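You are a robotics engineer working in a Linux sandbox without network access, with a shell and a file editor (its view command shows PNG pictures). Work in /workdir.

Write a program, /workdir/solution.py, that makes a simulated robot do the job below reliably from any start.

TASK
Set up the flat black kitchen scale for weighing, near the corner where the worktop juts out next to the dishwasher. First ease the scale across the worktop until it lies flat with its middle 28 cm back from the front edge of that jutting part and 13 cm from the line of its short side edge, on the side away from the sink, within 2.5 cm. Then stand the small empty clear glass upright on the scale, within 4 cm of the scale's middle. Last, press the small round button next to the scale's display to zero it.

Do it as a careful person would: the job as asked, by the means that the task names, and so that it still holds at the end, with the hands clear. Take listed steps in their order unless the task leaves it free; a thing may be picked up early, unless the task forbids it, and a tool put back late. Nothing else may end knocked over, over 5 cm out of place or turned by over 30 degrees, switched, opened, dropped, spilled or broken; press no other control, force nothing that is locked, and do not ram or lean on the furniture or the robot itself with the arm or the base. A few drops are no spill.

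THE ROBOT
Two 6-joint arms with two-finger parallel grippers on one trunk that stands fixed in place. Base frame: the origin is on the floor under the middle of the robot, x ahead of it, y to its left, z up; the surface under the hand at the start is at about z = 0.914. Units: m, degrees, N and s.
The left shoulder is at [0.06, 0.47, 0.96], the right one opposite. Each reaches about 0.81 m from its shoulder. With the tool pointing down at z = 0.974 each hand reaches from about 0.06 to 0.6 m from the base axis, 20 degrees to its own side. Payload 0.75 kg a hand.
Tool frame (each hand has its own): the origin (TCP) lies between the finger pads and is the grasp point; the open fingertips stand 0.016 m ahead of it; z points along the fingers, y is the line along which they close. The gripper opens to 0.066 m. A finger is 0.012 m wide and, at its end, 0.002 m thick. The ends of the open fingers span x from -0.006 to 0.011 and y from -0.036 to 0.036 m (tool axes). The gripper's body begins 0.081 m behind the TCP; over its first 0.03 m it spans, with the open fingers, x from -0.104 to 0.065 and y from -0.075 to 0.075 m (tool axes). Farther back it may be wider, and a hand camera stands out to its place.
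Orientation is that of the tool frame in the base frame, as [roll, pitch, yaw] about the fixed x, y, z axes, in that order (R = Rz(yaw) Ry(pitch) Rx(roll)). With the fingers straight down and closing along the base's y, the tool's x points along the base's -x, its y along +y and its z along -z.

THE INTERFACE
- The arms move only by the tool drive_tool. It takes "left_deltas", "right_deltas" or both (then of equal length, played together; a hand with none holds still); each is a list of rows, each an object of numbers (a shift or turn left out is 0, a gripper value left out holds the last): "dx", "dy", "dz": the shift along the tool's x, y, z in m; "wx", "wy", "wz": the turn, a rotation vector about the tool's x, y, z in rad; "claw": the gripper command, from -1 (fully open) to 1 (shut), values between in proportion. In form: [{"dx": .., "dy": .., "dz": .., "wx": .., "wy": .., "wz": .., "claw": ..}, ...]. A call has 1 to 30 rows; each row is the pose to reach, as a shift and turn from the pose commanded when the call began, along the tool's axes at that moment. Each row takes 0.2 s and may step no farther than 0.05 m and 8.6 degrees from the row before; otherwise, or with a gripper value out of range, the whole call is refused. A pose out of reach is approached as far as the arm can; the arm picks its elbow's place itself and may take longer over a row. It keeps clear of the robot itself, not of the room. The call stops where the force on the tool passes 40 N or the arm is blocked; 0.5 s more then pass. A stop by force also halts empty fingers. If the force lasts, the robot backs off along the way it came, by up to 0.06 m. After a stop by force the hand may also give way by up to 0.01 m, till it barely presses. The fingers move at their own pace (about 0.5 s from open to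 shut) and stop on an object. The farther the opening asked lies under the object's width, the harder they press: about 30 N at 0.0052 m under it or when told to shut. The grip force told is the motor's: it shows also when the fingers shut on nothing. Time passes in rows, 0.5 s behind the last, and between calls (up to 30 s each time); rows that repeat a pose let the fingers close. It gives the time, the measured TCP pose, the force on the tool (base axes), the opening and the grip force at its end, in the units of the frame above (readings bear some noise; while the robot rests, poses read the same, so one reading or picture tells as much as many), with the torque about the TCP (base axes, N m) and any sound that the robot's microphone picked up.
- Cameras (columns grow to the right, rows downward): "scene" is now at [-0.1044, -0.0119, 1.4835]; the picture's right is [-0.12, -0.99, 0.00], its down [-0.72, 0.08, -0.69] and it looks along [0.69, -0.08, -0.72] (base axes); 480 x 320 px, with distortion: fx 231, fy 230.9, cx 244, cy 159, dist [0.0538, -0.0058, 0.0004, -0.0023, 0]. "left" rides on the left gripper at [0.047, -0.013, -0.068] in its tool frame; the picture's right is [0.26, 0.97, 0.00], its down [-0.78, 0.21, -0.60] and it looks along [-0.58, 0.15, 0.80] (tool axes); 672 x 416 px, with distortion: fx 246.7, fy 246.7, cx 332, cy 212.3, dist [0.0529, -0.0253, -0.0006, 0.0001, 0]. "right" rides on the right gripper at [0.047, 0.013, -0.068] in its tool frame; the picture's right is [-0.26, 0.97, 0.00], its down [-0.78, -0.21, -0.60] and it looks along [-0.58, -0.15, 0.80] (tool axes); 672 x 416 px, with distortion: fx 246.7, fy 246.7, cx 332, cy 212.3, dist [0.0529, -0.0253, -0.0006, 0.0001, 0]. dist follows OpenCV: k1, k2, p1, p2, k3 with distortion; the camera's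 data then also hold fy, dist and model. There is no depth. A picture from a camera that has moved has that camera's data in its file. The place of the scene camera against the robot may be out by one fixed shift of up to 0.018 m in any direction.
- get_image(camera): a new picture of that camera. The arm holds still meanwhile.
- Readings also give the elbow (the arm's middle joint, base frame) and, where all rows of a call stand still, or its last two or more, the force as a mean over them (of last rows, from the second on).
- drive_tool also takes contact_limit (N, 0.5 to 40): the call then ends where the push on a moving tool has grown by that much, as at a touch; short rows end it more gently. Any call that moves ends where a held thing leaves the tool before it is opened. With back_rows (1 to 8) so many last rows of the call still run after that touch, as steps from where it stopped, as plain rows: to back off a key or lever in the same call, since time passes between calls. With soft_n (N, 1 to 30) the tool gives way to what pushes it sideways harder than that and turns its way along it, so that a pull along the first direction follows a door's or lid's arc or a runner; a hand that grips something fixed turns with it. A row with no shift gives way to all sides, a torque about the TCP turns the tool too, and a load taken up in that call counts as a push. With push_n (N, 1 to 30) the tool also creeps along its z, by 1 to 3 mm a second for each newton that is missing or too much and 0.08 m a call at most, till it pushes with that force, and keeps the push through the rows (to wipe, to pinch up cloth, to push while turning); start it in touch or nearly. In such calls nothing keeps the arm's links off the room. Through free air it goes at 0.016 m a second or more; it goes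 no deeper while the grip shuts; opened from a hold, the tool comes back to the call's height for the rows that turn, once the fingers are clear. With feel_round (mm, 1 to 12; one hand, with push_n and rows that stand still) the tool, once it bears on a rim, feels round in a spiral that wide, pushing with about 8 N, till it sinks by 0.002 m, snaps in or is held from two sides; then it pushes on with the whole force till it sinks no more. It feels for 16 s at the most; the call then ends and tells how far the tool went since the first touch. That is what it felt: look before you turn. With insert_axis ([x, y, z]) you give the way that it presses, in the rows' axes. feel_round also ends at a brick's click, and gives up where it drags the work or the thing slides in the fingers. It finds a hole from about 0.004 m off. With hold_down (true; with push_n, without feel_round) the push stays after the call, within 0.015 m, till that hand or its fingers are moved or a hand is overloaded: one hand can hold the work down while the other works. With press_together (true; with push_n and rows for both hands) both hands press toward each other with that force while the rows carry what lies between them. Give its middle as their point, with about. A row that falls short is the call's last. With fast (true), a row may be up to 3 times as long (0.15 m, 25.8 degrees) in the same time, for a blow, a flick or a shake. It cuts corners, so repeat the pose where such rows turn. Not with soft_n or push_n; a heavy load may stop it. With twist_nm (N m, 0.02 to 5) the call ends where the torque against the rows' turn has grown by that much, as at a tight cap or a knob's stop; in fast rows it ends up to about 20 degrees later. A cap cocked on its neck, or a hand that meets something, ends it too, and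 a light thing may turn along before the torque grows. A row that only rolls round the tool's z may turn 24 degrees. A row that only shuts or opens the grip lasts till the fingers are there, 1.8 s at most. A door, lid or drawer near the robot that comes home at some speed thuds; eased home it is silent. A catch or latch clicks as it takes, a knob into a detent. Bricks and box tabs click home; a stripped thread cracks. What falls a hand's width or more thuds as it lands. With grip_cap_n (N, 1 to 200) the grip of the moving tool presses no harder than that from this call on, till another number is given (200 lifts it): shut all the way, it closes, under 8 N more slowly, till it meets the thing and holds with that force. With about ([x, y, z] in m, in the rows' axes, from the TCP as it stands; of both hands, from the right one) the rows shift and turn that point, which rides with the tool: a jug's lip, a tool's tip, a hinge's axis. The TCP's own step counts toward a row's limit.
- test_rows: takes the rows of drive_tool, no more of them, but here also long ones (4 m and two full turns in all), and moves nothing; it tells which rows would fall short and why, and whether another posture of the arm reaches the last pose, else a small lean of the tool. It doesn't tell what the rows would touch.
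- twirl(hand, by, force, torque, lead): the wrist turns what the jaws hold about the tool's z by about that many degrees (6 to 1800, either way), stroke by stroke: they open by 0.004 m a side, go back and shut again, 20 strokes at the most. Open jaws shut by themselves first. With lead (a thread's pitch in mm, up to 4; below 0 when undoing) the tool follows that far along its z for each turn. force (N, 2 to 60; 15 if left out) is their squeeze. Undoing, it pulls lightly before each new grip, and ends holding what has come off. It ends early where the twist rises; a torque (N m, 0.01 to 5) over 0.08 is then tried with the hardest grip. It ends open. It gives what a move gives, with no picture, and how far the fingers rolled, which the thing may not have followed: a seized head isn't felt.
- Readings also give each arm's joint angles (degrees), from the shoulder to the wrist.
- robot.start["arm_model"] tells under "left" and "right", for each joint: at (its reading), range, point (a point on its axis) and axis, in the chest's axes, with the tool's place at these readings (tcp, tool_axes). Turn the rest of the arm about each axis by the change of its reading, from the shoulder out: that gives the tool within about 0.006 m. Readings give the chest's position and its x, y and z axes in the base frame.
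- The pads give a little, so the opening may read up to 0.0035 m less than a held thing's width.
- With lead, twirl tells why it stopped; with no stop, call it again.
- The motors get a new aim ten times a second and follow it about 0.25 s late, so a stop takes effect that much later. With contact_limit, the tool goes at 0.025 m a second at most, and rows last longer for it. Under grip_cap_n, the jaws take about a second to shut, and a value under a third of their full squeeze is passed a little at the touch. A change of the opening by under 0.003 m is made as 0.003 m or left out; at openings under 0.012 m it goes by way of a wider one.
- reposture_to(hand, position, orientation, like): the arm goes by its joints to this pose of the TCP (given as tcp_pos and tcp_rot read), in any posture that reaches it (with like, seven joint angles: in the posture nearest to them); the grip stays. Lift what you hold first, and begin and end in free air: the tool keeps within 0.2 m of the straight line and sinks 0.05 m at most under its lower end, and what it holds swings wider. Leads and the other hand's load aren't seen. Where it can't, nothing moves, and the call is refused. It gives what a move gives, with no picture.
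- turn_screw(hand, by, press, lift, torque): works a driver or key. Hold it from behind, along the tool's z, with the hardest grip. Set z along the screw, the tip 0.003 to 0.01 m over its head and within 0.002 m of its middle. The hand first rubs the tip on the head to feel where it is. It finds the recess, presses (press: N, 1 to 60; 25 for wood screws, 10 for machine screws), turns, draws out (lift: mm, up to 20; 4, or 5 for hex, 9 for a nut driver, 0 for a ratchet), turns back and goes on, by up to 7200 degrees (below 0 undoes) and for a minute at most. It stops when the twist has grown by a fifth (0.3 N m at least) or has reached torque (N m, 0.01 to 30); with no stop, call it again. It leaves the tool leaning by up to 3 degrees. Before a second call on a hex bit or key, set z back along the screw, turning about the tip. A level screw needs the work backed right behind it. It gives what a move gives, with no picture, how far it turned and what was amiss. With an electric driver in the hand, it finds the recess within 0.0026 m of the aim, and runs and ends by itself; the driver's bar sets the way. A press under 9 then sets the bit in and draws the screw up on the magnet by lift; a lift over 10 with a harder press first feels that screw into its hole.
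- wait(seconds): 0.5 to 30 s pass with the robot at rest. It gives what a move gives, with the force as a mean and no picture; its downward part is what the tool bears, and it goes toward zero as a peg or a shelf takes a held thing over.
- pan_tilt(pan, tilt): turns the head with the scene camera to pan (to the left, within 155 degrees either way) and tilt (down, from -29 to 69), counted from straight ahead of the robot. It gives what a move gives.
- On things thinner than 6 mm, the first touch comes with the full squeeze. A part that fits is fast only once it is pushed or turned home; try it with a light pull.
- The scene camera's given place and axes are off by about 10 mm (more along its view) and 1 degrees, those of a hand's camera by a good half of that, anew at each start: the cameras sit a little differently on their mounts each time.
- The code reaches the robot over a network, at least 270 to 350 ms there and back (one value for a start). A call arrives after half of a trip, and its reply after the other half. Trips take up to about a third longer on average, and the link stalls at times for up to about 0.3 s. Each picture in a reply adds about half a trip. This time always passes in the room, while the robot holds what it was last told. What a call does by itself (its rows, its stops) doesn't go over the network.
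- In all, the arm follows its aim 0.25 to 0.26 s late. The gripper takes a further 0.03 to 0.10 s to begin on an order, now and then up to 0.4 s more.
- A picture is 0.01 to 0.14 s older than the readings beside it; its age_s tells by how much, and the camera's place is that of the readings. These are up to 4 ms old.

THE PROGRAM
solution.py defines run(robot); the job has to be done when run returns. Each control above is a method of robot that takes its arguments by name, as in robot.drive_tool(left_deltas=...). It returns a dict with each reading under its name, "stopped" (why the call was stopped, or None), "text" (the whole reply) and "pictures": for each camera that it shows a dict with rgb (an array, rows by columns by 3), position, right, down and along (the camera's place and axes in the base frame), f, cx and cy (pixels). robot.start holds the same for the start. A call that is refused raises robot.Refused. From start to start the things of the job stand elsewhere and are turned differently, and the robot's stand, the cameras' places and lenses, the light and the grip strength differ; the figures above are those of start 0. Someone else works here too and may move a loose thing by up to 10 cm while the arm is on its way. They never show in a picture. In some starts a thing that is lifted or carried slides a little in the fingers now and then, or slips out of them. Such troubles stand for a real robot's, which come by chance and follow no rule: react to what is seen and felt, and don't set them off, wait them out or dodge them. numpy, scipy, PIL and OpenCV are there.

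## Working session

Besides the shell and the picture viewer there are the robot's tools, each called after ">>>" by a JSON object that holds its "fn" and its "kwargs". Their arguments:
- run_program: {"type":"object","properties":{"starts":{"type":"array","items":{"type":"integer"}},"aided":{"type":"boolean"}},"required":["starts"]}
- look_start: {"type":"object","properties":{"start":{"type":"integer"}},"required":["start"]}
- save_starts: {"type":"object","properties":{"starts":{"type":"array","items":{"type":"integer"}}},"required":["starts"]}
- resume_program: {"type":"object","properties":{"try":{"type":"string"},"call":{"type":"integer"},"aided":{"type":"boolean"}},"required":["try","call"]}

Start 0 reads:
clock: 0.0
left_tcp_pos: [0.2717, 0.102, 1.0908]
left_tcp_rot: [179.5, -0.2, -180.0]
left_contact_force: [-0.4, -0.1, 0.3]
left_torque: [0.04, -0.01, 0.02]
left_gripper_width: 0.066
left_gripper_force: 0.0
left_joint angles: [60.1, 14.3, 0.0, 65.3, 0.0, 101.1, 60.1]
left_elbow: [0.126, 0.3559, 1.2361]
right_tcp_pos: [0.3109, -0.1694, 1.0913]
right_tcp_rot: [-179.5, -0.3, -179.9]
right_contact_force: [0.1, 0.1, 0.5]
right_torque: [-0.03, 0.02, 0.01]
right_gripper_width: 0.066
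right_gripper_force: 0.0
right_joint angles: [50.1, 7.2, 0.0, 75.0, 0.0, 98.4, 50.0]
right_elbow: [0.122, -0.396, 1.25]
chest position: [0.0002, 0.0, 0.9599]
chest axes: [[1.0, 0.0, 0.0], [0.0, 1.0, 0.0], [0.0, 0.0, 1.0]]
head pan, tilt: [-6.6, 46.2]
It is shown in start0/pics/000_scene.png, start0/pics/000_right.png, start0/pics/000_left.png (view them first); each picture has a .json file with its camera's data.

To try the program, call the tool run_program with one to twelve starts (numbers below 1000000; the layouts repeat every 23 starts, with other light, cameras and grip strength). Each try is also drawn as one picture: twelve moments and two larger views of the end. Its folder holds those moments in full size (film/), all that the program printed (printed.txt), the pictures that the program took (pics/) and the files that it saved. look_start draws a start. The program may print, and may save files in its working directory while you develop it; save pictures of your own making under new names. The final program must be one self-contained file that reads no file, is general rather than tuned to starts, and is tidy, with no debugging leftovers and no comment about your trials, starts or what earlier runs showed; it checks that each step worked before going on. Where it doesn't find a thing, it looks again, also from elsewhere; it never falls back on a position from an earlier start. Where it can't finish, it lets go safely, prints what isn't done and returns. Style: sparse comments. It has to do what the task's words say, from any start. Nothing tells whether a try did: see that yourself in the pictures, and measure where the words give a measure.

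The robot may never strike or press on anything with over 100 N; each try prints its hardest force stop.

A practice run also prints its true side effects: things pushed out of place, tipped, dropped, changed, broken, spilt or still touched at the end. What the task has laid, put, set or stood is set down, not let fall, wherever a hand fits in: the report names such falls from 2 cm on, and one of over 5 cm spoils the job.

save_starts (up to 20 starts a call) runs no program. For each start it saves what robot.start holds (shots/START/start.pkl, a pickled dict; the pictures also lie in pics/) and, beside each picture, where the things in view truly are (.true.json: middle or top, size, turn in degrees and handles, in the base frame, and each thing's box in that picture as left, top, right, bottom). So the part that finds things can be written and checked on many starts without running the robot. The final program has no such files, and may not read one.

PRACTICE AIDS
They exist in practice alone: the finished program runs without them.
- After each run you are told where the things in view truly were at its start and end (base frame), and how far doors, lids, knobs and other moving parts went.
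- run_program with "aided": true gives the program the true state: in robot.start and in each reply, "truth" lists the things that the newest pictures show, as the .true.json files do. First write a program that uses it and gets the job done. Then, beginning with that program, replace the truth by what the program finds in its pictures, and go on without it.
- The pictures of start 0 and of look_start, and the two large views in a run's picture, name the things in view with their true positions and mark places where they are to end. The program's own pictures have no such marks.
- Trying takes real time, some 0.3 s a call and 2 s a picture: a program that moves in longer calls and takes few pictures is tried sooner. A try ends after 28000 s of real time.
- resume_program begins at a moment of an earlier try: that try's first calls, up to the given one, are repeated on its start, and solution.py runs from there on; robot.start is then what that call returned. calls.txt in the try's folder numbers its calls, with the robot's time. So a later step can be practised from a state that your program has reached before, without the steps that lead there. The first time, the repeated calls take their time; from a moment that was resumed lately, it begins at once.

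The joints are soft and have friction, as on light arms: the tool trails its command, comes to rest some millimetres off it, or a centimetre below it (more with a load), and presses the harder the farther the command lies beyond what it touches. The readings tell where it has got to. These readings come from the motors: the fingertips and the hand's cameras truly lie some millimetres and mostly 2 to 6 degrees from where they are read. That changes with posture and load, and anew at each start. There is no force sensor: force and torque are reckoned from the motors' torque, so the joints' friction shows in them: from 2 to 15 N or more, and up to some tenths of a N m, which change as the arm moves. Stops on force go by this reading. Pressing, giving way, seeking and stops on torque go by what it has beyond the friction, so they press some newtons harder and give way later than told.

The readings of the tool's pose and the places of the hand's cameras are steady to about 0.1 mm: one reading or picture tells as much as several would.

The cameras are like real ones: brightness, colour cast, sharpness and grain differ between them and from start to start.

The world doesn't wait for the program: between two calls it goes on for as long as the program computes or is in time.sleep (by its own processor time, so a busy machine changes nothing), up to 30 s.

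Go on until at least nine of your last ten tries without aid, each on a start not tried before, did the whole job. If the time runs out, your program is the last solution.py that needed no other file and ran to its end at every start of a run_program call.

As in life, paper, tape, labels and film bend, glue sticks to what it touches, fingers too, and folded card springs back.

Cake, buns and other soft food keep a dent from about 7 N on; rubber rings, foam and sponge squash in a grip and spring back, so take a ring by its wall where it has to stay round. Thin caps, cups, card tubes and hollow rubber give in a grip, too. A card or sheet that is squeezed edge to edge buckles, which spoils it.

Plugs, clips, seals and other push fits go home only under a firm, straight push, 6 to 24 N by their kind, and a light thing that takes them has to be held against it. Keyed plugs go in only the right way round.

```bash
cd /workdir; ls -laR . | head -50; cat start0/pics/*.json; nproc; python3 -c "import cv2, scipy, numpy; print(cv2.__version__, scipy.__version__, numpy.__version__)"
```

```text
.:
total 16
drwxr-xr-x  4 agent agent 4096 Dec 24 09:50 .
drwxr-xr-x 22 root  root  4096 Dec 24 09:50 ..
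drwxr-xr-x  2 agent agent 4096 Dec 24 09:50 pics
drwxr-xr-x  3 agent agent 4096 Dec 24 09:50 start0

./pics:
total 8
drwxr-xr-x 2 agent agent 4096 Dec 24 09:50 .
drwxr-xr-x 4 agent agent 4096 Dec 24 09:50 ..

./start0:
total 12
drwxr-xr-x 3 agent agent 4096 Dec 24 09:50 .
drwxr-xr-x 4 agent agent 4096 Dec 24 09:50 ..
drwxr-xr-x 2 agent agent 4096 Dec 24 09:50 pics

./start0/pics:
total 1016
drwxr-xr-x 2 agent agent   4096 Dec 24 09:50 .
drwxr-xr-x 3 agent agent   4096 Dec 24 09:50 ..
-rw-r--r-- 1 agent agent    275 Jan  1  1970 000_left.json
-rw-r--r-- 1 agent agent 388829 Jan  1  1970 000_left.png
-rw-r--r-- 1 agent agent    278 Jan  1  1970 000_right.json
-rw-r--r-- 1 agent agent 387703 Jan  1  1970 000_right.png
-rw-r--r-- 1 agent agent    278 Jan  1  1970 000_scene.json
-rw-r--r-- 1 agent agent 238785 Jan  1  1970 000_scene.png
{"position": [0.2239, 0.0891, 1.159], "right": [-0.256, 0.9667, 0.0101], "down": [0.7776, 0.1996, 0.5963], "along": [0.5744, 0.1604, -0.8027], "f": 246.7, "cx": 332.0, "cy": 212.3, "fy": 246.7, "dist": [0.0529, -0.0253, -0.0006, 0.0001, 0], "model": "radial", "age_s": 0.037}{"position": [0.2641, -0.1558, 1.16], "right": [0.2555, 0.9668, -0.0087], "down": [0.7785, -0.2004, 0.5948], "along": [0.5733, -0.1587, -0.8038], "f": 246.7, "cx": 332.0, "cy": 212.3, "fy": 246.7, "dist": [0.0529, -0.0253, -0.0006, 0.0001, 0], "model": "radial", "age_s": 0.045}{"position": [-0.1044, -0.0119, 1.4835], "right": [-0.1156, -0.9933, 0.0], "down": [-0.7167, 0.0834, -0.6924], "along": [0.6877, -0.08, -0.7215], "f": 231.0, "cx": 244.0, "cy": 159.0, "fy": 230.9, "dist": [0.0538, -0.0058, 0.0004, -0.0023, 0], "model": "radial", "age_s": 0.025}2
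4.12.0 1.16.1 2.3.5
```

View /workdir/start0/pics/000_scene.png

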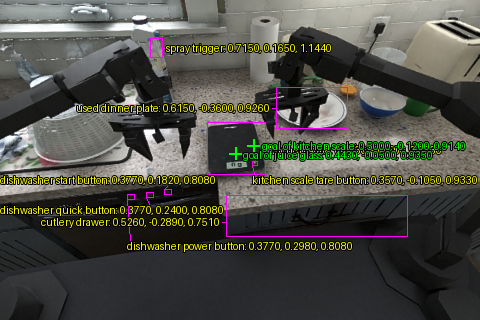

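View /workdir/start0/pics/000_right.png

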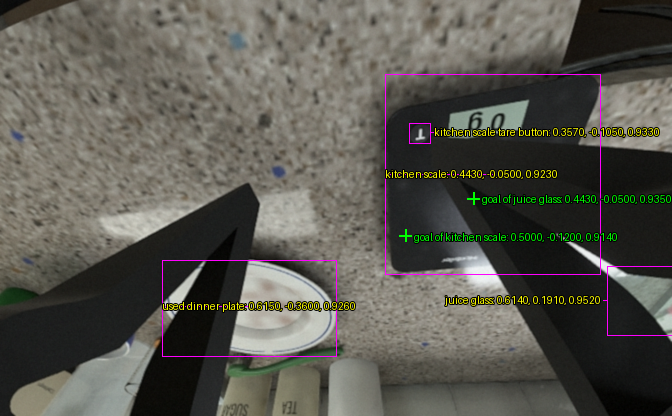

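View /workdir/start0/pics/000_left.png

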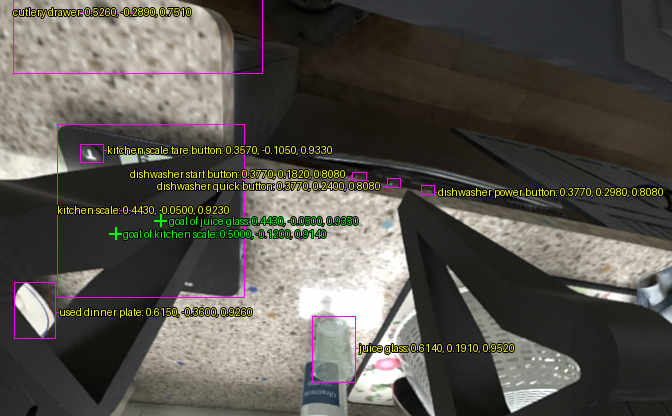

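>>> {"fn": "save_starts", "kwargs": {"starts": [0,1,2,3,4,5,6,7,8,9,10,11,12,13,14,15,16,17,18,19]}}

```text
shots/0: start.pkl, pics/000_scene.true.json, pics/000_right.true.json, pics/000_left.true.json
shots/1: start.pkl, pics/000_scene.true.json, pics/000_right.true.json, pics/000_left.true.json
shots/2: start.pkl, pics/000_scene.true.json, pics/000_right.true.json, pics/000_left.true.json
shots/3: start.pkl, pics/000_scene.true.json, pics/000_right.true.json, pics/000_left.true.json
shots/4: start.pkl, pics/000_scene.true.json, pics/000_right.true.json, pics/000_left.true.json
shots/5: start.pkl, pics/000_scene.true.json, pics/000_right.true.json, pics/000_left.true.json
shots/6: start.pkl, pics/000_scene.true.json, pics/000_right.true.json, pics/000_left.true.json
shots/7: start.pkl, pics/000_scene.true.json, pics/000_right.true.json, pics/000_left.true.json
shots/8: start.pkl, pics/000_scene.true.json, pics/000_right.true.json, pics/000_left.true.json
shots/9: start.pkl, pics/000_scene.true.json, pics/000_right.true.json, pics/000_left.true.json
shots/10: start.pkl, pics/000_scene.true.json, pics/000_right.true.json, pics/000_left.true.json
shots/11: start.pkl, pics/000_scene.true.json, pics/000_right.true.json, pics/000_left.true.json
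shots/12: start.pkl, pics/000_scene.true.json, pics/000_right.true.json, pics/000_left.true.json
shots/13: start.pkl, pics/000_scene.true.json, pics/000_right.true.json, pics/000_left.true.json
shots/14: start.pkl, pics/000_scene.true.json, pics/000_right.true.json, pics/000_left.true.json
shots/15: start.pkl, pics/000_scene.true.json, pics/000_right.true.json, pics/000_left.true.json
shots/16: start.pkl, pics/000_scene.true.json, pics/000_right.true.json, pics/000_left.true.json
shots/17: start.pkl, pics/000_scene.true.json, pics/000_right.true.json, pics/000_left.true.json
shots/18: start.pkl, pics/000_scene.true.json, pics/000_right.true.json, pics/000_left.true.json
shots/19: start.pkl, pics/000_scene.true.json, pics/000_right.true.json, pics/000_left.true.json
```

>>> {"fn": "look_start", "kwargs": {"start": 1}}

```text
clock: 0.0
left_tcp_pos: [0.2823, 0.0683, 1.0905]
left_tcp_rot: [179.4, -0.3, -180.0]
left_contact_force: [0.7, -0.1, -0.7]
left_torque: [0.01, -0.02, 0.01]
left_gripper_width: 0.066
left_gripper_force: 0.1
left_joint angles: [61.0, 22.9, 0.0, 52.2, 0.0, 105.6, 60.9]
left_elbow: [0.1433, 0.32, 1.213]
right_tcp_pos: [0.2629, -0.1227, 1.0904]
right_tcp_rot: [-179.3, -0.4, -179.9]
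right_contact_force: [-0.3, 0.4, -0.3]
right_torque: [0.01, -0.04, -0.01]
right_gripper_width: 0.066
right_gripper_force: 0.0
right_joint angles: [59.7, 9.5, 0.0, 72.1, 0.0, 99.2, 59.6]
right_elbow: [0.1151, -0.377, 1.2459]
chest position: [0.0001, 0.0, 0.9599]
chest axes: [[1.0, 0.0, 0.0], [0.0, 1.0, 0.0], [0.0, 0.0, 1.0]]
head pan, tilt: [1.6, 43.7]
pictures: runs/002_start1/pics/000_scene.png, runs/002_start1/pics/000_right.png, runs/002_start1/pics/000_left.png
```

>>> {"fn": "save_starts", "kwargs": {"starts": [20,21,22]}}

```text
shots/20: start.pkl, pics/000_scene.true.json, pics/000_right.true.json, pics/000_left.true.json
shots/21: start.pkl, pics/000_scene.true.json, pics/000_right.true.json, pics/000_left.true.json
shots/22: start.pkl, pics/000_scene.true.json, pics/000_right.true.json, pics/000_left.true.json
```

```bash
cd /workdir; ls shots/0 shots/0/pics; for c in scene left right; do cat shots/0/pics/000_$c.true.json; echo; done; python3 -c "
import pickle
d=pickle.load(open('shots/0/start.pkl','rb'))
for k,v in d.items():
    if k=='pictures':
        for c,p in v.items(): print(c,{a:(b if a!='rgb' else b.shape) for a,b in p.items()})
    else: print(k,repr(v))
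"
```

```text
shots/0:
pics
start.pkl

shots/0/pics:
000_left.json
000_left.png
000_left.true.json
000_right.json
000_right.png
000_right.true.json
000_scene.json
000_scene.png
000_scene.true.json
{"time_s": 0.0, "things": [{"name": "kitchen scale", "centre": [0.443, -0.05, 0.923], "size": [0.17, 0.22, 0.018], "yaw": -90.0, "tilt": 0, "foot_top_z": [0.914, 0.932], "box": [207, 122, 265, 174]}, {"name": "near end of the bench", "top": [0.655, -0.045, 0.914], "size": [0.35, 0.36], "yaw": -90.0}, {"name": "juice glass", "centre": [0.614, 0.191, 0.952], "size": [0.062, 0.06, 0.075], "yaw": -112.0, "tilt": 0, "foot_top_z": [0.914, 0.989]}, {"name": "kitchen scale tare button", "centre": [0.357, -0.105, 0.933], "handles": [[0.357, -0.105, 0.935]], "moves": "slides", "axis": [0.0, 0.0, -1.0], "now": -0.0, "shut_open": [0.0, 0.002], "box": [252, 161, 257, 165]}, {"name": "dishwasher start button", "centre": [0.377, 0.182, 0.808], "handles": [[0.374, 0.182, 0.808]], "moves": "slides", "axis": [1.0, 0.0, 0.0], "now": -0.0, "shut_open": [0.0, 0.003], "box": [164, 189, 171, 194]}, {"name": "dishwasher quick button", "centre": [0.377, 0.24, 0.808], "handles": [[0.374, 0.24, 0.808]], "moves": "slides", "axis": [1.0, 0.0, 0.0], "now": -0.0, "shut_open": [0.0, 0.003], "box": [146, 192, 153, 197]}, {"name": "dishwasher power button", "centre": [0.377, 0.298, 0.808], "handles": [[0.374, 0.298, 0.808]], "moves": "slides", "axis": [1.0, 0.0, 0.0], "now": -0.0, "shut_open": [0.0, 0.003], "box": [127, 194, 134, 199]}, {"name": "used dinner plate", "centre": [0.615, -0.36, 0.926], "size": [0.27, 0.266, 0.025], "yaw": -90.0, "tilt": 0, "foot_top_z": [0.914, 0.939], "box": [276, 87, 347, 128]}, {"name": "cutlery drawer", "centre": [0.526, -0.289, 0.751], "handles": [[0.217, -0.289, 0.775]], "moves":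 "slides", "axis": [-1.0, 0.0, 0.0], "now": 0.0, "shut_open": [0.0, 0.59], "box": [226, 195, 407, 236]}, {"name": "spray trigger", "centre": [0.715, 0.165, 1.144], "handles": [[0.713, 0.161, 1.128]], "moves": "turns", "axis": [0.91, -0.42, 0.0], "pivot": [0.717, 0.169, 1.17], "now": -0.0, "shut_open": [0.0, 22.0], "box": [150, 38, 162, 57]}]}
{"time_s": 0.0, "things": [{"name": "kitchen scale", "centre": [0.443, -0.05, 0.923], "size": [0.17, 0.22, 0.018], "yaw": -90.0, "tilt": 0, "foot_top_z": [0.914, 0.932], "box": [57, 124, 244, 297]}, {"name": "near end of the bench", "top": [0.655, -0.045, 0.914], "size": [0.35, 0.36], "yaw": -90.0}, {"name": "juice glass", "centre": [0.614, 0.191, 0.952], "size": [0.062, 0.06, 0.075], "yaw": -112.0, "tilt": 0, "foot_top_z": [0.914, 0.989], "box": [312, 316, 355, 382]}, {"name": "kitchen scale tare button", "centre": [0.357, -0.105, 0.933], "handles": [[0.357, -0.105, 0.935]], "moves": "slides", "axis": [0.0, 0.0, -1.0], "now": -0.0, "shut_open": [0.0, 0.002], "box": [80, 144, 103, 162]}, {"name": "dishwasher start button", "centre": [0.377, 0.182, 0.808], "handles": [[0.374, 0.182, 0.808]], "moves": "slides", "axis": [1.0, 0.0, 0.0], "now": -0.0, "shut_open": [0.0, 0.003], "box": [352, 172, 366, 180]}, {"name": "dishwasher quick button", "centre": [0.377, 0.24, 0.808], "handles": [[0.374, 0.24, 0.808]], "moves": "slides", "axis": [1.0, 0.0, 0.0], "now": -0.0, "shut_open": [0.0, 0.003], "box": [387, 178, 400, 187]}, {"name": "dishwasher power button", "centre": [0.377, 0.298, 0.808], "handles": [[0.374, 0.298, 0.808]], "moves": "slides", "axis": [1.0, 0.0, 0.0], "now": -0.0, "shut_open": [0.0, 0.003], "box": [421, 185, 434, 194]}, {"name": "used dinner plate", "centre": [0.615, -0.36, 0.926], "size": [0.27, 0.266, 0.025], "yaw": -90.0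, "tilt": 0, "foot_top_z": [0.914, 0.939], "box": [14, 282, 55, 338]}, {"name": "cutlery drawer", "centre": [0.526, -0.289, 0.751], "handles": [[0.217, -0.289, 0.775]], "moves": "slides", "axis": [-1.0, 0.0, 0.0], "now": 0.0, "shut_open": [0.0, 0.59], "box": [13, -47, 262, 73]}, {"name": "spray trigger", "centre": [0.715, 0.165, 1.144], "handles": [[0.713, 0.161, 1.128]], "moves": "turns", "axis": [0.91, -0.42, 0.0], "pivot": [0.717, 0.169, 1.17], "now": -0.0, "shut_open": [0.0, 22.0]}]}
{"time_s": 0.0, "things": [{"name": "kitchen scale", "centre": [0.443, -0.05, 0.923], "size": [0.17, 0.22, 0.018], "yaw": -90.0, "tilt": 0, "foot_top_z": [0.914, 0.932], "box": [385, 74, 600, 274]}, {"name": "near end of the bench", "top": [0.655, -0.045, 0.914], "size": [0.35, 0.36], "yaw": -90.0}, {"name": "juice glass", "centre": [0.614, 0.191, 0.952], "size": [0.062, 0.06, 0.075], "yaw": -112.0, "tilt": 0, "foot_top_z": [0.914, 0.989], "box": [607, 266, 706, 335]}, {"name": "kitchen scale tare button", "centre": [0.357, -0.105, 0.933], "handles": [[0.357, -0.105, 0.935]], "moves": "slides", "axis": [0.0, 0.0, -1.0], "now": -0.0, "shut_open": [0.0, 0.002], "box": [409, 123, 430, 143]}, {"name": "dishwasher start button", "centre": [0.377, 0.182, 0.808], "handles": [[0.374, 0.182, 0.808]], "moves": "slides", "axis": [1.0, 0.0, 0.0], "now": -0.0, "shut_open": [0.0, 0.003]}, {"name": "dishwasher quick button", "centre": [0.377, 0.24, 0.808], "handles": [[0.374, 0.24, 0.808]], "moves": "slides", "axis": [1.0, 0.0, 0.0], "now": -0.0, "shut_open": [0.0, 0.003]}, {"name": "dishwasher power button", "centre": [0.377, 0.298, 0.808], "handles": [[0.374, 0.298, 0.808]], "moves": "slides", "axis": [1.0, 0.0, 0.0], "now": -0.0, "shut_open": [0.0, 0.003]}, {"name": "used dinner plate", "centre": [0.615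, -0.36, 0.926], "size": [0.27, 0.266, 0.025], "yaw": -90.0, "tilt": 0, "foot_top_z": [0.914, 0.939], "box": [162, 260, 336, 356]}, {"name": "cutlery drawer", "centre": [0.526, -0.289, 0.751], "handles": [[0.217, -0.289, 0.775]], "moves": "slides", "axis": [-1.0, 0.0, 0.0], "now": 0.0, "shut_open": [0.0, 0.59]}, {"name": "spray trigger", "centre": [0.715, 0.165, 1.144], "handles": [[0.713, 0.161, 1.128]], "moves": "turns", "axis": [0.91, -0.42, 0.0], "pivot": [0.717, 0.169, 1.17], "now": -0.0, "shut_open": [0.0, 22.0]}]}
stopped None
text 'clock: 0.0\nleft_tcp_pos: [0.2717, 0.102, 1.0908]\nleft_tcp_rot: [179.5, -0.2, -180.0]\nleft_contact_force: [-0.4, -0.1, 0.3]\nleft_torque: [0.04, -0.01, 0.02]\nleft_gripper_width: 0.066\nleft_gripper_force: 0.0\nleft_joint angles: [60.1, 14.3, 0.0, 65.3, 0.0, 101.1, 60.1]\nleft_elbow: [0.126, 0.3559, 1.2361]\nright_tcp_pos: [0.3109, -0.1694, 1.0913]\nright_tcp_rot: [-179.5, -0.3, -179.9]\nright_contact_force: [0.1, 0.1, 0.5]\nright_torque: [-0.03, 0.02, 0.01]\nright_gripper_width: 0.066\nright_gripper_force: 0.0\nright_joint angles: [50.1, 7.2, 0.0, 75.0, 0.0, 98.4, 50.0]\nright_elbow: [0.122, -0.396, 1.25]\nchest position: [0.0002, 0.0, 0.9599]\nchest axes: [[1.0, 0.0, 0.0], [0.0, 1.0, 0.0], [0.0, 0.0, 1.0]]\nhead pan, tilt: [-6.6, 46.2]'
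clock 0.0
left_tcp_pos [0.2717, 0.102, 1.0908]
left_tcp_rot [179.5, -0.2, -180.0]
left_contact_force [-0.4, -0.1, 0.3]
left_torque [0.04, -0.01, 0.02]
left_gripper_width 0.066
left_gripper_force 0.0
left_joint angles [60.1, 14.3, 0.0, 65.3, 0.0, 101.1, 60.1]
left_elbow [0.126, 0.3559, 1.2361]
right_tcp_pos [0.3109, -0.1694, 1.0913]
right_tcp_rot [-179.5, -0.3, -179.9]
right_contact_force [0.1, 0.1, 0.5]
right_torque [-0.03, 0.02, 0.01]
right_gripper_width 0.066
right_gripper_force 0.0
right_joint angles [50.1, 7.2, 0.0, 75.0, 0.0, 98.4, 50.0]
right_elbow [0.122, -0.396, 1.25]
chest position [0.0002, 0.0, 0.9599]
chest axes [[1.0, 0.0, 0.0], [0.0, 1.0, 0.0], [0.0, 0.0, 1.0]]
head pan, tilt [-6.6, 46.2]
scene {'position': array([-0.1044, -0.0119,  1.4835]), 'right': array([-0.1156, -0.9933,  0.    ]), 'down': array([-0.7167,  0.0834, -0.6924]), 'along': array([ 0.6877, -0.08  , -0.7215]), 'f': 231.0, 'cx': 244.0, 'cy': 159.0, 'fy': 230.9, 'dist': array([ 0.0538, -0.0058,  0.0004, -0.0023,  0.    ]), 'model': 'radial', 'age_s': 0.025, 'rgb': (320, 480, 3)}
right {'position': array([ 0.2641, -0.1558,  1.16  ]), 'right': array([ 0.2555,  0.9668, -0.0087]), 'down': array([ 0.7785, -0.2004,  0.5948]), 'along': array([ 0.5733, -0.1587, -0.8038]), 'f': 246.7, 'cx': 332.0, 'cy': 212.3, 'fy': 246.7, 'dist': array([ 0.0529, -0.0253, -0.0006,  0.0001,  0.    ]), 'model': 'radial', 'age_s': 0.045, 'rgb': (416, 672, 3)}
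left {'position': array([0.2239, 0.0891, 1.159 ]), 'right': array([-0.256 ,  0.9667,  0.0101]), 'down': array([0.7776, 0.1996, 0.5963]), 'along': array([ 0.5744,  0.1604, -0.8027]), 'f': 246.7, 'cx': 332.0, 'cy': 212.3, 'fy': 246.7, 'dist': array([ 0.0529, -0.0253, -0.0006,  0.0001,  0.    ]), 'model': 'radial', 'age_s': 0.037, 'rgb': (416, 672, 3)}
arm_model {'left': {'at': [60.09, 14.27, 0.0, 65.29, -0.02, 101.06, 60.08], 'range': [[-175.0, 175.0], [-104.0, 70.0], [0.0, 0.0], [2.0, 178.0], [-175.0, 175.0], [-105.0, 126.0], [-175.0, 175.0]], 'point': [[0.06, 0.47, -0.048], [0.06, 0.47, 0.0], [0.06, 0.47, 0.0], [0.1257, 0.3559, 0.2761], [0.2237, 0.1854, 0.3123], [0.2728, 0.1001, 0.3304], [0.2722, 0.1011, 0.2257]], 'axis': [[0.0, 0.0, -1.0], [0.8668, 0.4987, 0.0], [0.0, 0.0, 0.0], [0.8668, 0.4987, 0.0], [-0.4904, 0.8524, -0.1813], [0.8668, 0.4987, 0.0003], [0.0051, -0.0095, 0.9999]], 'slides': [False, False, False, False, False, False, False], 'tcp': [0.2718, 0.102, 0.1307], 'tool_axes': [[-1.0, -0.0006, 0.0043], [-0.0006, 1.0, 0.0095], [-0.0043, 0.0095, -0.9999]]}, 'right': {'at': [50.14, 7.16, 0.0, 75.02, 0.01, 98.42, 50.03], 'range': [[-175.0, 175.0], [-104.0, 70.0], [0.0, 0.0], [2.0, 178.0], [-175.0, 175.0], [-105.0, 126.0], [-175.0, 175.0]], 'point': [[0.06, -0.47, -0.0481], [0.06, -0.47, 0.0], [0.06, -0.47, 0.0], [0.1218, -0.3959, 0.2902], [0.2488, -0.2438, 0.3175], [0.3123, -0.1678, 0.3311], [0.3116, -0.1686, 0.2263]], 'axis': [[0.0, 0.0, 1.0], [-0.7676, 0.6409, 0.0], [0.0, 0.0, 0.0], [-0.7676, 0.6409, 0.0], [0.635, 0.7604, 0.1361], [-0.7676, 0.6409, 0.0002], [-0.0069, -0.0079, -0.9999]], 'slides': [False, False, False, False, False, False, False], 'tcp': [0.311, -0.1694, 0.1313], 'tool_axes': [[-1.0, -0.001, 0.0061], [-0.0011, 1.0, -0.0079], [-0.0061, -0.0079, -1.0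]]}}
```

View /workdir/runs/002_start1/pics/000_scene.png

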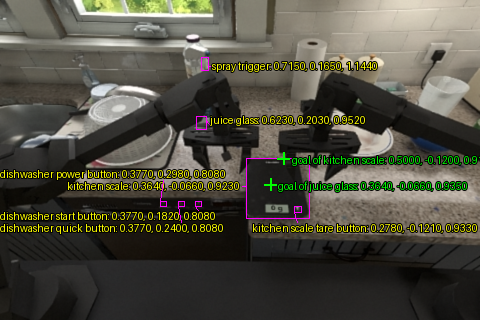

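```bash
cd /workdir; cat > summ.py <<'E'
import json,pickle,sys,numpy as np,cv2
for s in range(23):
    T={}
    for c in ['scene','left','right']:
        for t in json.load(open(f'shots/{s}/pics/000_{c}.true.json'))['things']: T[t['name']]=t
    d=pickle.load(open(f'shots/{s}/start.pkl','rb'))
    g=lambda n,k='centre': T[n].get(k) if n in T else None
    print(s,'scale',g('kitchen scale'),g('kitchen scale','yaw'),g('kitchen scale','size'),'glass',g('juice glass'),g('juice glass','size'),'btn',g('kitchen scale tare button'),'bench',g('near end of the bench','top'),g('near end of the bench','yaw'),'plate',g('used dinner plate'),'dw',g('dishwasher start button'),'spray',g('spray trigger'), [n for n in T if n not in ('kitchen scale','juice glass','kitchen scale tare button','near end of the bench','used dinner plate','dishwasher start button','dishwasher quick button','dishwasher power button','cutlery drawer','spray trigger')])
ims=[pickle.load(open(f'shots/{s}/start.pkl','rb'))['pictures']['scene']['rgb'] for s in range(23)]
ims.append(np.zeros_like(ims[0]))
for k in range(2):
    rows=[np.hstack(ims[k*12+r*3:k*12+r*3+3]) for r in range(4)]
    cv2.imwrite(f'pics/sheet{k}.png',np.vstack(rows)[:,:,::-1])
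E
python3 summ.py
```

```text
0 scale [0.443, -0.05, 0.923] -90.0 [0.17, 0.22, 0.018] glass [0.614, 0.191, 0.952] [0.062, 0.06, 0.075] btn [0.357, -0.105, 0.933] bench [0.655, -0.045, 0.914] -90.0 plate [0.615, -0.36, 0.926] dw [0.377, 0.182, 0.808] spray [0.715, 0.165, 1.144] []
1 scale [0.364, -0.066, 0.923] -90.0 [0.17, 0.22, 0.018] glass [0.623, 0.203, 0.952] [0.062, 0.06, 0.075] btn [0.278, -0.121, 0.933] bench [0.655, -0.045, 0.914] -90.0 plate None dw [0.377, 0.182, 0.808] spray [0.715, 0.165, 1.144] []
2 scale [0.443, -0.077, 0.923] -90.0 [0.17, 0.22, 0.018] glass [0.63, 0.178, 0.952] [0.062, 0.06, 0.075] btn [0.357, -0.132, 0.933] bench [0.705, -0.045, 0.914] -90.0 plate [0.665, -0.36, 0.926] dw [0.427, 0.182, 0.808] spray None []
3 scale [0.356, -0.153, 0.923] -90.0 [0.17, 0.22, 0.018] glass [0.516, 0.135, 0.952] [0.062, 0.06, 0.075] btn [0.27, -0.208, 0.933] bench [0.655, -0.095, 0.914] -90.0 plate [0.615, -0.41, 0.926] dw [0.377, 0.132, 0.808] spray [0.715, 0.115, 1.144] ['used cereal bowl']
4 scale [0.379, -0.114, 0.923] -90.0 [0.17, 0.22, 0.018] glass [0.526, 0.168, 0.952] [0.062, 0.06, 0.075] btn [0.293, -0.169, 0.933] bench [0.655, -0.045, 0.914] -90.0 plate [0.615, -0.36, 0.926] dw [0.377, 0.182, 0.808] spray [0.715, 0.165, 1.144] []
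5 scale [0.459, -0.079, 0.923] -90.0 [0.17, 0.22, 0.018] glass [0.633, 0.206, 0.952] [0.062, 0.06, 0.075] btn [0.373, -0.134, 0.933] bench [0.755, -0.045, 0.914] -90.0 plate None dw [0.477, 0.182, 0.808] spray None []
6 scale [0.344, -0.116, 0.923] -90.0 [0.17, 0.22, 0.018] glass [0.546, 0.184, 0.952] [0.062, 0.06, 0.075] btn [0.258, -0.171, 0.933] bench [0.655, -0.045, 0.914] -90.0 plate [0.615, -0.36, 0.926] dw [0.377, 0.182, 0.808] spray [0.715, 0.165, 1.144] []
7 scale [0.328, -0.087, 0.923] -90.0 [0.17, 0.22, 0.018] glass [0.599, 0.199, 0.952] [0.062, 0.06, 0.075] btn [0.242, -0.142, 0.933] bench [0.655, -0.045, 0.914] -90.0 plate [0.615, -0.36, 0.926] dw [0.377, 0.182, 0.808] spray [0.715, 0.165, 1.144] []
8 scale [0.392, -0.089, 0.923] -90.0 [0.17, 0.22, 0.018] glass [0.508, 0.223, 0.952] [0.062, 0.06, 0.075] btn [0.306, -0.144, 0.933] bench [0.655, -0.045, 0.914] -90.0 plate [0.615, -0.36, 0.926] dw [0.377, 0.182, 0.808] spray None []
9 scale [0.356, -0.169, 0.923] -90.0 [0.17, 0.22, 0.018] glass [0.586, 0.157, 0.952] [0.062, 0.06, 0.075] btn [0.27, -0.224, 0.933] bench [0.655, -0.045, 0.914] -90.0 plate [0.615, -0.36, 0.926] dw [0.377, 0.182, 0.808] spray None []
10 scale [0.42, -0.023, 0.923] -90.0 [0.17, 0.22, 0.018] glass [0.672, 0.19, 0.952] [0.062, 0.06, 0.075] btn [0.334, -0.078, 0.933] bench [0.705, 0.005, 0.914] -90.0 plate None dw [0.427, 0.232, 0.808] spray None []
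11 scale [0.44, -0.034, 0.923] -90.0 [0.17, 0.22, 0.018] glass [0.583, 0.236, 0.952] [0.062, 0.06, 0.075] btn [0.354, -0.089, 0.933] bench [0.705, 0.005, 0.914] -90.0 plate [0.665, -0.31, 0.926] dw [0.427, 0.232, 0.808] spray None []
12 scale [0.459, -0.102, 0.923] -90.0 [0.17, 0.22, 0.018] glass [0.615, 0.194, 0.952] [0.062, 0.06, 0.075] btn [0.373, -0.157, 0.933] bench [0.705, -0.045, 0.914] -90.0 plate [0.665, -0.36, 0.926] dw [0.427, 0.182, 0.808] spray None []
13 scale [0.476, -0.092, 0.923] -90.0 [0.17, 0.22, 0.018] glass [0.564, 0.167, 0.952] [0.062, 0.06, 0.075] btn [0.39, -0.147, 0.933] bench [0.705, -0.045, 0.914] -90.0 plate None dw [0.427, 0.182, 0.808] spray None ['used coffee mug', 'teaspoon', 'used cereal bowl']
14 scale [0.375, -0.144, 0.923] -90.0 [0.17, 0.22, 0.018] glass [0.675, 0.259, 0.952] [0.062, 0.06, 0.075] btn [0.289, -0.199, 0.933] bench [0.705, 0.005, 0.914] -90.0 plate [0.665, -0.31, 0.926] dw [0.427, 0.232, 0.808] spray None []
15 scale [0.32, -0.115, 0.923] -90.0 [0.17, 0.22, 0.018] glass [0.568, 0.184, 0.952] [0.062, 0.06, 0.075] btn [0.234, -0.17, 0.933] bench [0.655, 0.005, 0.914] -90.0 plate [0.615, -0.31, 0.926] dw [0.377, 0.232, 0.808] spray None []
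16 scale [0.38, -0.073, 0.923] -90.0 [0.17, 0.22, 0.018] glass [0.626, 0.155, 0.952] [0.062, 0.06, 0.075] btn [0.294, -0.128, 0.933] bench [0.705, -0.045, 0.914] -90.0 plate None dw [0.427, 0.182, 0.808] spray None []
17 scale [0.321, -0.122, 0.923] -90.0 [0.17, 0.22, 0.018] glass [0.563, 0.086, 0.952] [0.062, 0.06, 0.075] btn [0.235, -0.177, 0.933] bench [0.655, -0.095, 0.914] -90.0 plate [0.615, -0.41, 0.926] dw [0.377, 0.132, 0.808] spray [0.715, 0.115, 1.144] []
18 scale [0.325, -0.061, 0.923] -90.0 [0.17, 0.22, 0.018] glass [0.504, 0.153, 0.952] [0.062, 0.06, 0.075] btn [0.239, -0.116, 0.933] bench [0.655, -0.045, 0.914] -90.0 plate [0.615, -0.36, 0.926] dw [0.377, 0.182, 0.808] spray None []
19 scale [0.397, -0.117, 0.923] -90.0 [0.17, 0.22, 0.018] glass [0.524, 0.133, 0.952] [0.062, 0.06, 0.075] btn [0.311, -0.172, 0.933] bench [0.655, -0.045, 0.914] -90.0 plate [0.615, -0.36, 0.926] dw [0.377, 0.182, 0.808] spray None []
20 scale [0.347, -0.187, 0.923] -90.0 [0.17, 0.22, 0.018] glass [0.541, 0.15, 0.952] [0.062, 0.06, 0.075] btn [0.261, -0.242, 0.933] bench [0.655, -0.045, 0.914] -90.0 plate [0.615, -0.36, 0.926] dw [0.377, 0.182, 0.808] spray None []
21 scale [0.372, -0.164, 0.923] -90.0 [0.17, 0.22, 0.018] glass [0.507, 0.18, 0.952] [0.062, 0.06, 0.075] btn [0.286, -0.219, 0.933] bench [0.655, -0.095, 0.914] -90.0 plate [0.615, -0.41, 0.926] dw None spray None ['salad spinner bowl', 'salad spinner basket', 'striped tea towel', 'frying pan', 'printed drying mat']
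22 scale [0.365, -0.148, 0.923] -90.0 [0.17, 0.22, 0.018] glass [0.538, 0.087, 0.952] [0.062, 0.06, 0.075] btn [0.279, -0.203, 0.933] bench [0.655, -0.095, 0.914] -90.0 plate [0.615, -0.41, 0.926] dw [0.377, 0.132, 0.808] spray [0.715, 0.115, 1.144] []
```

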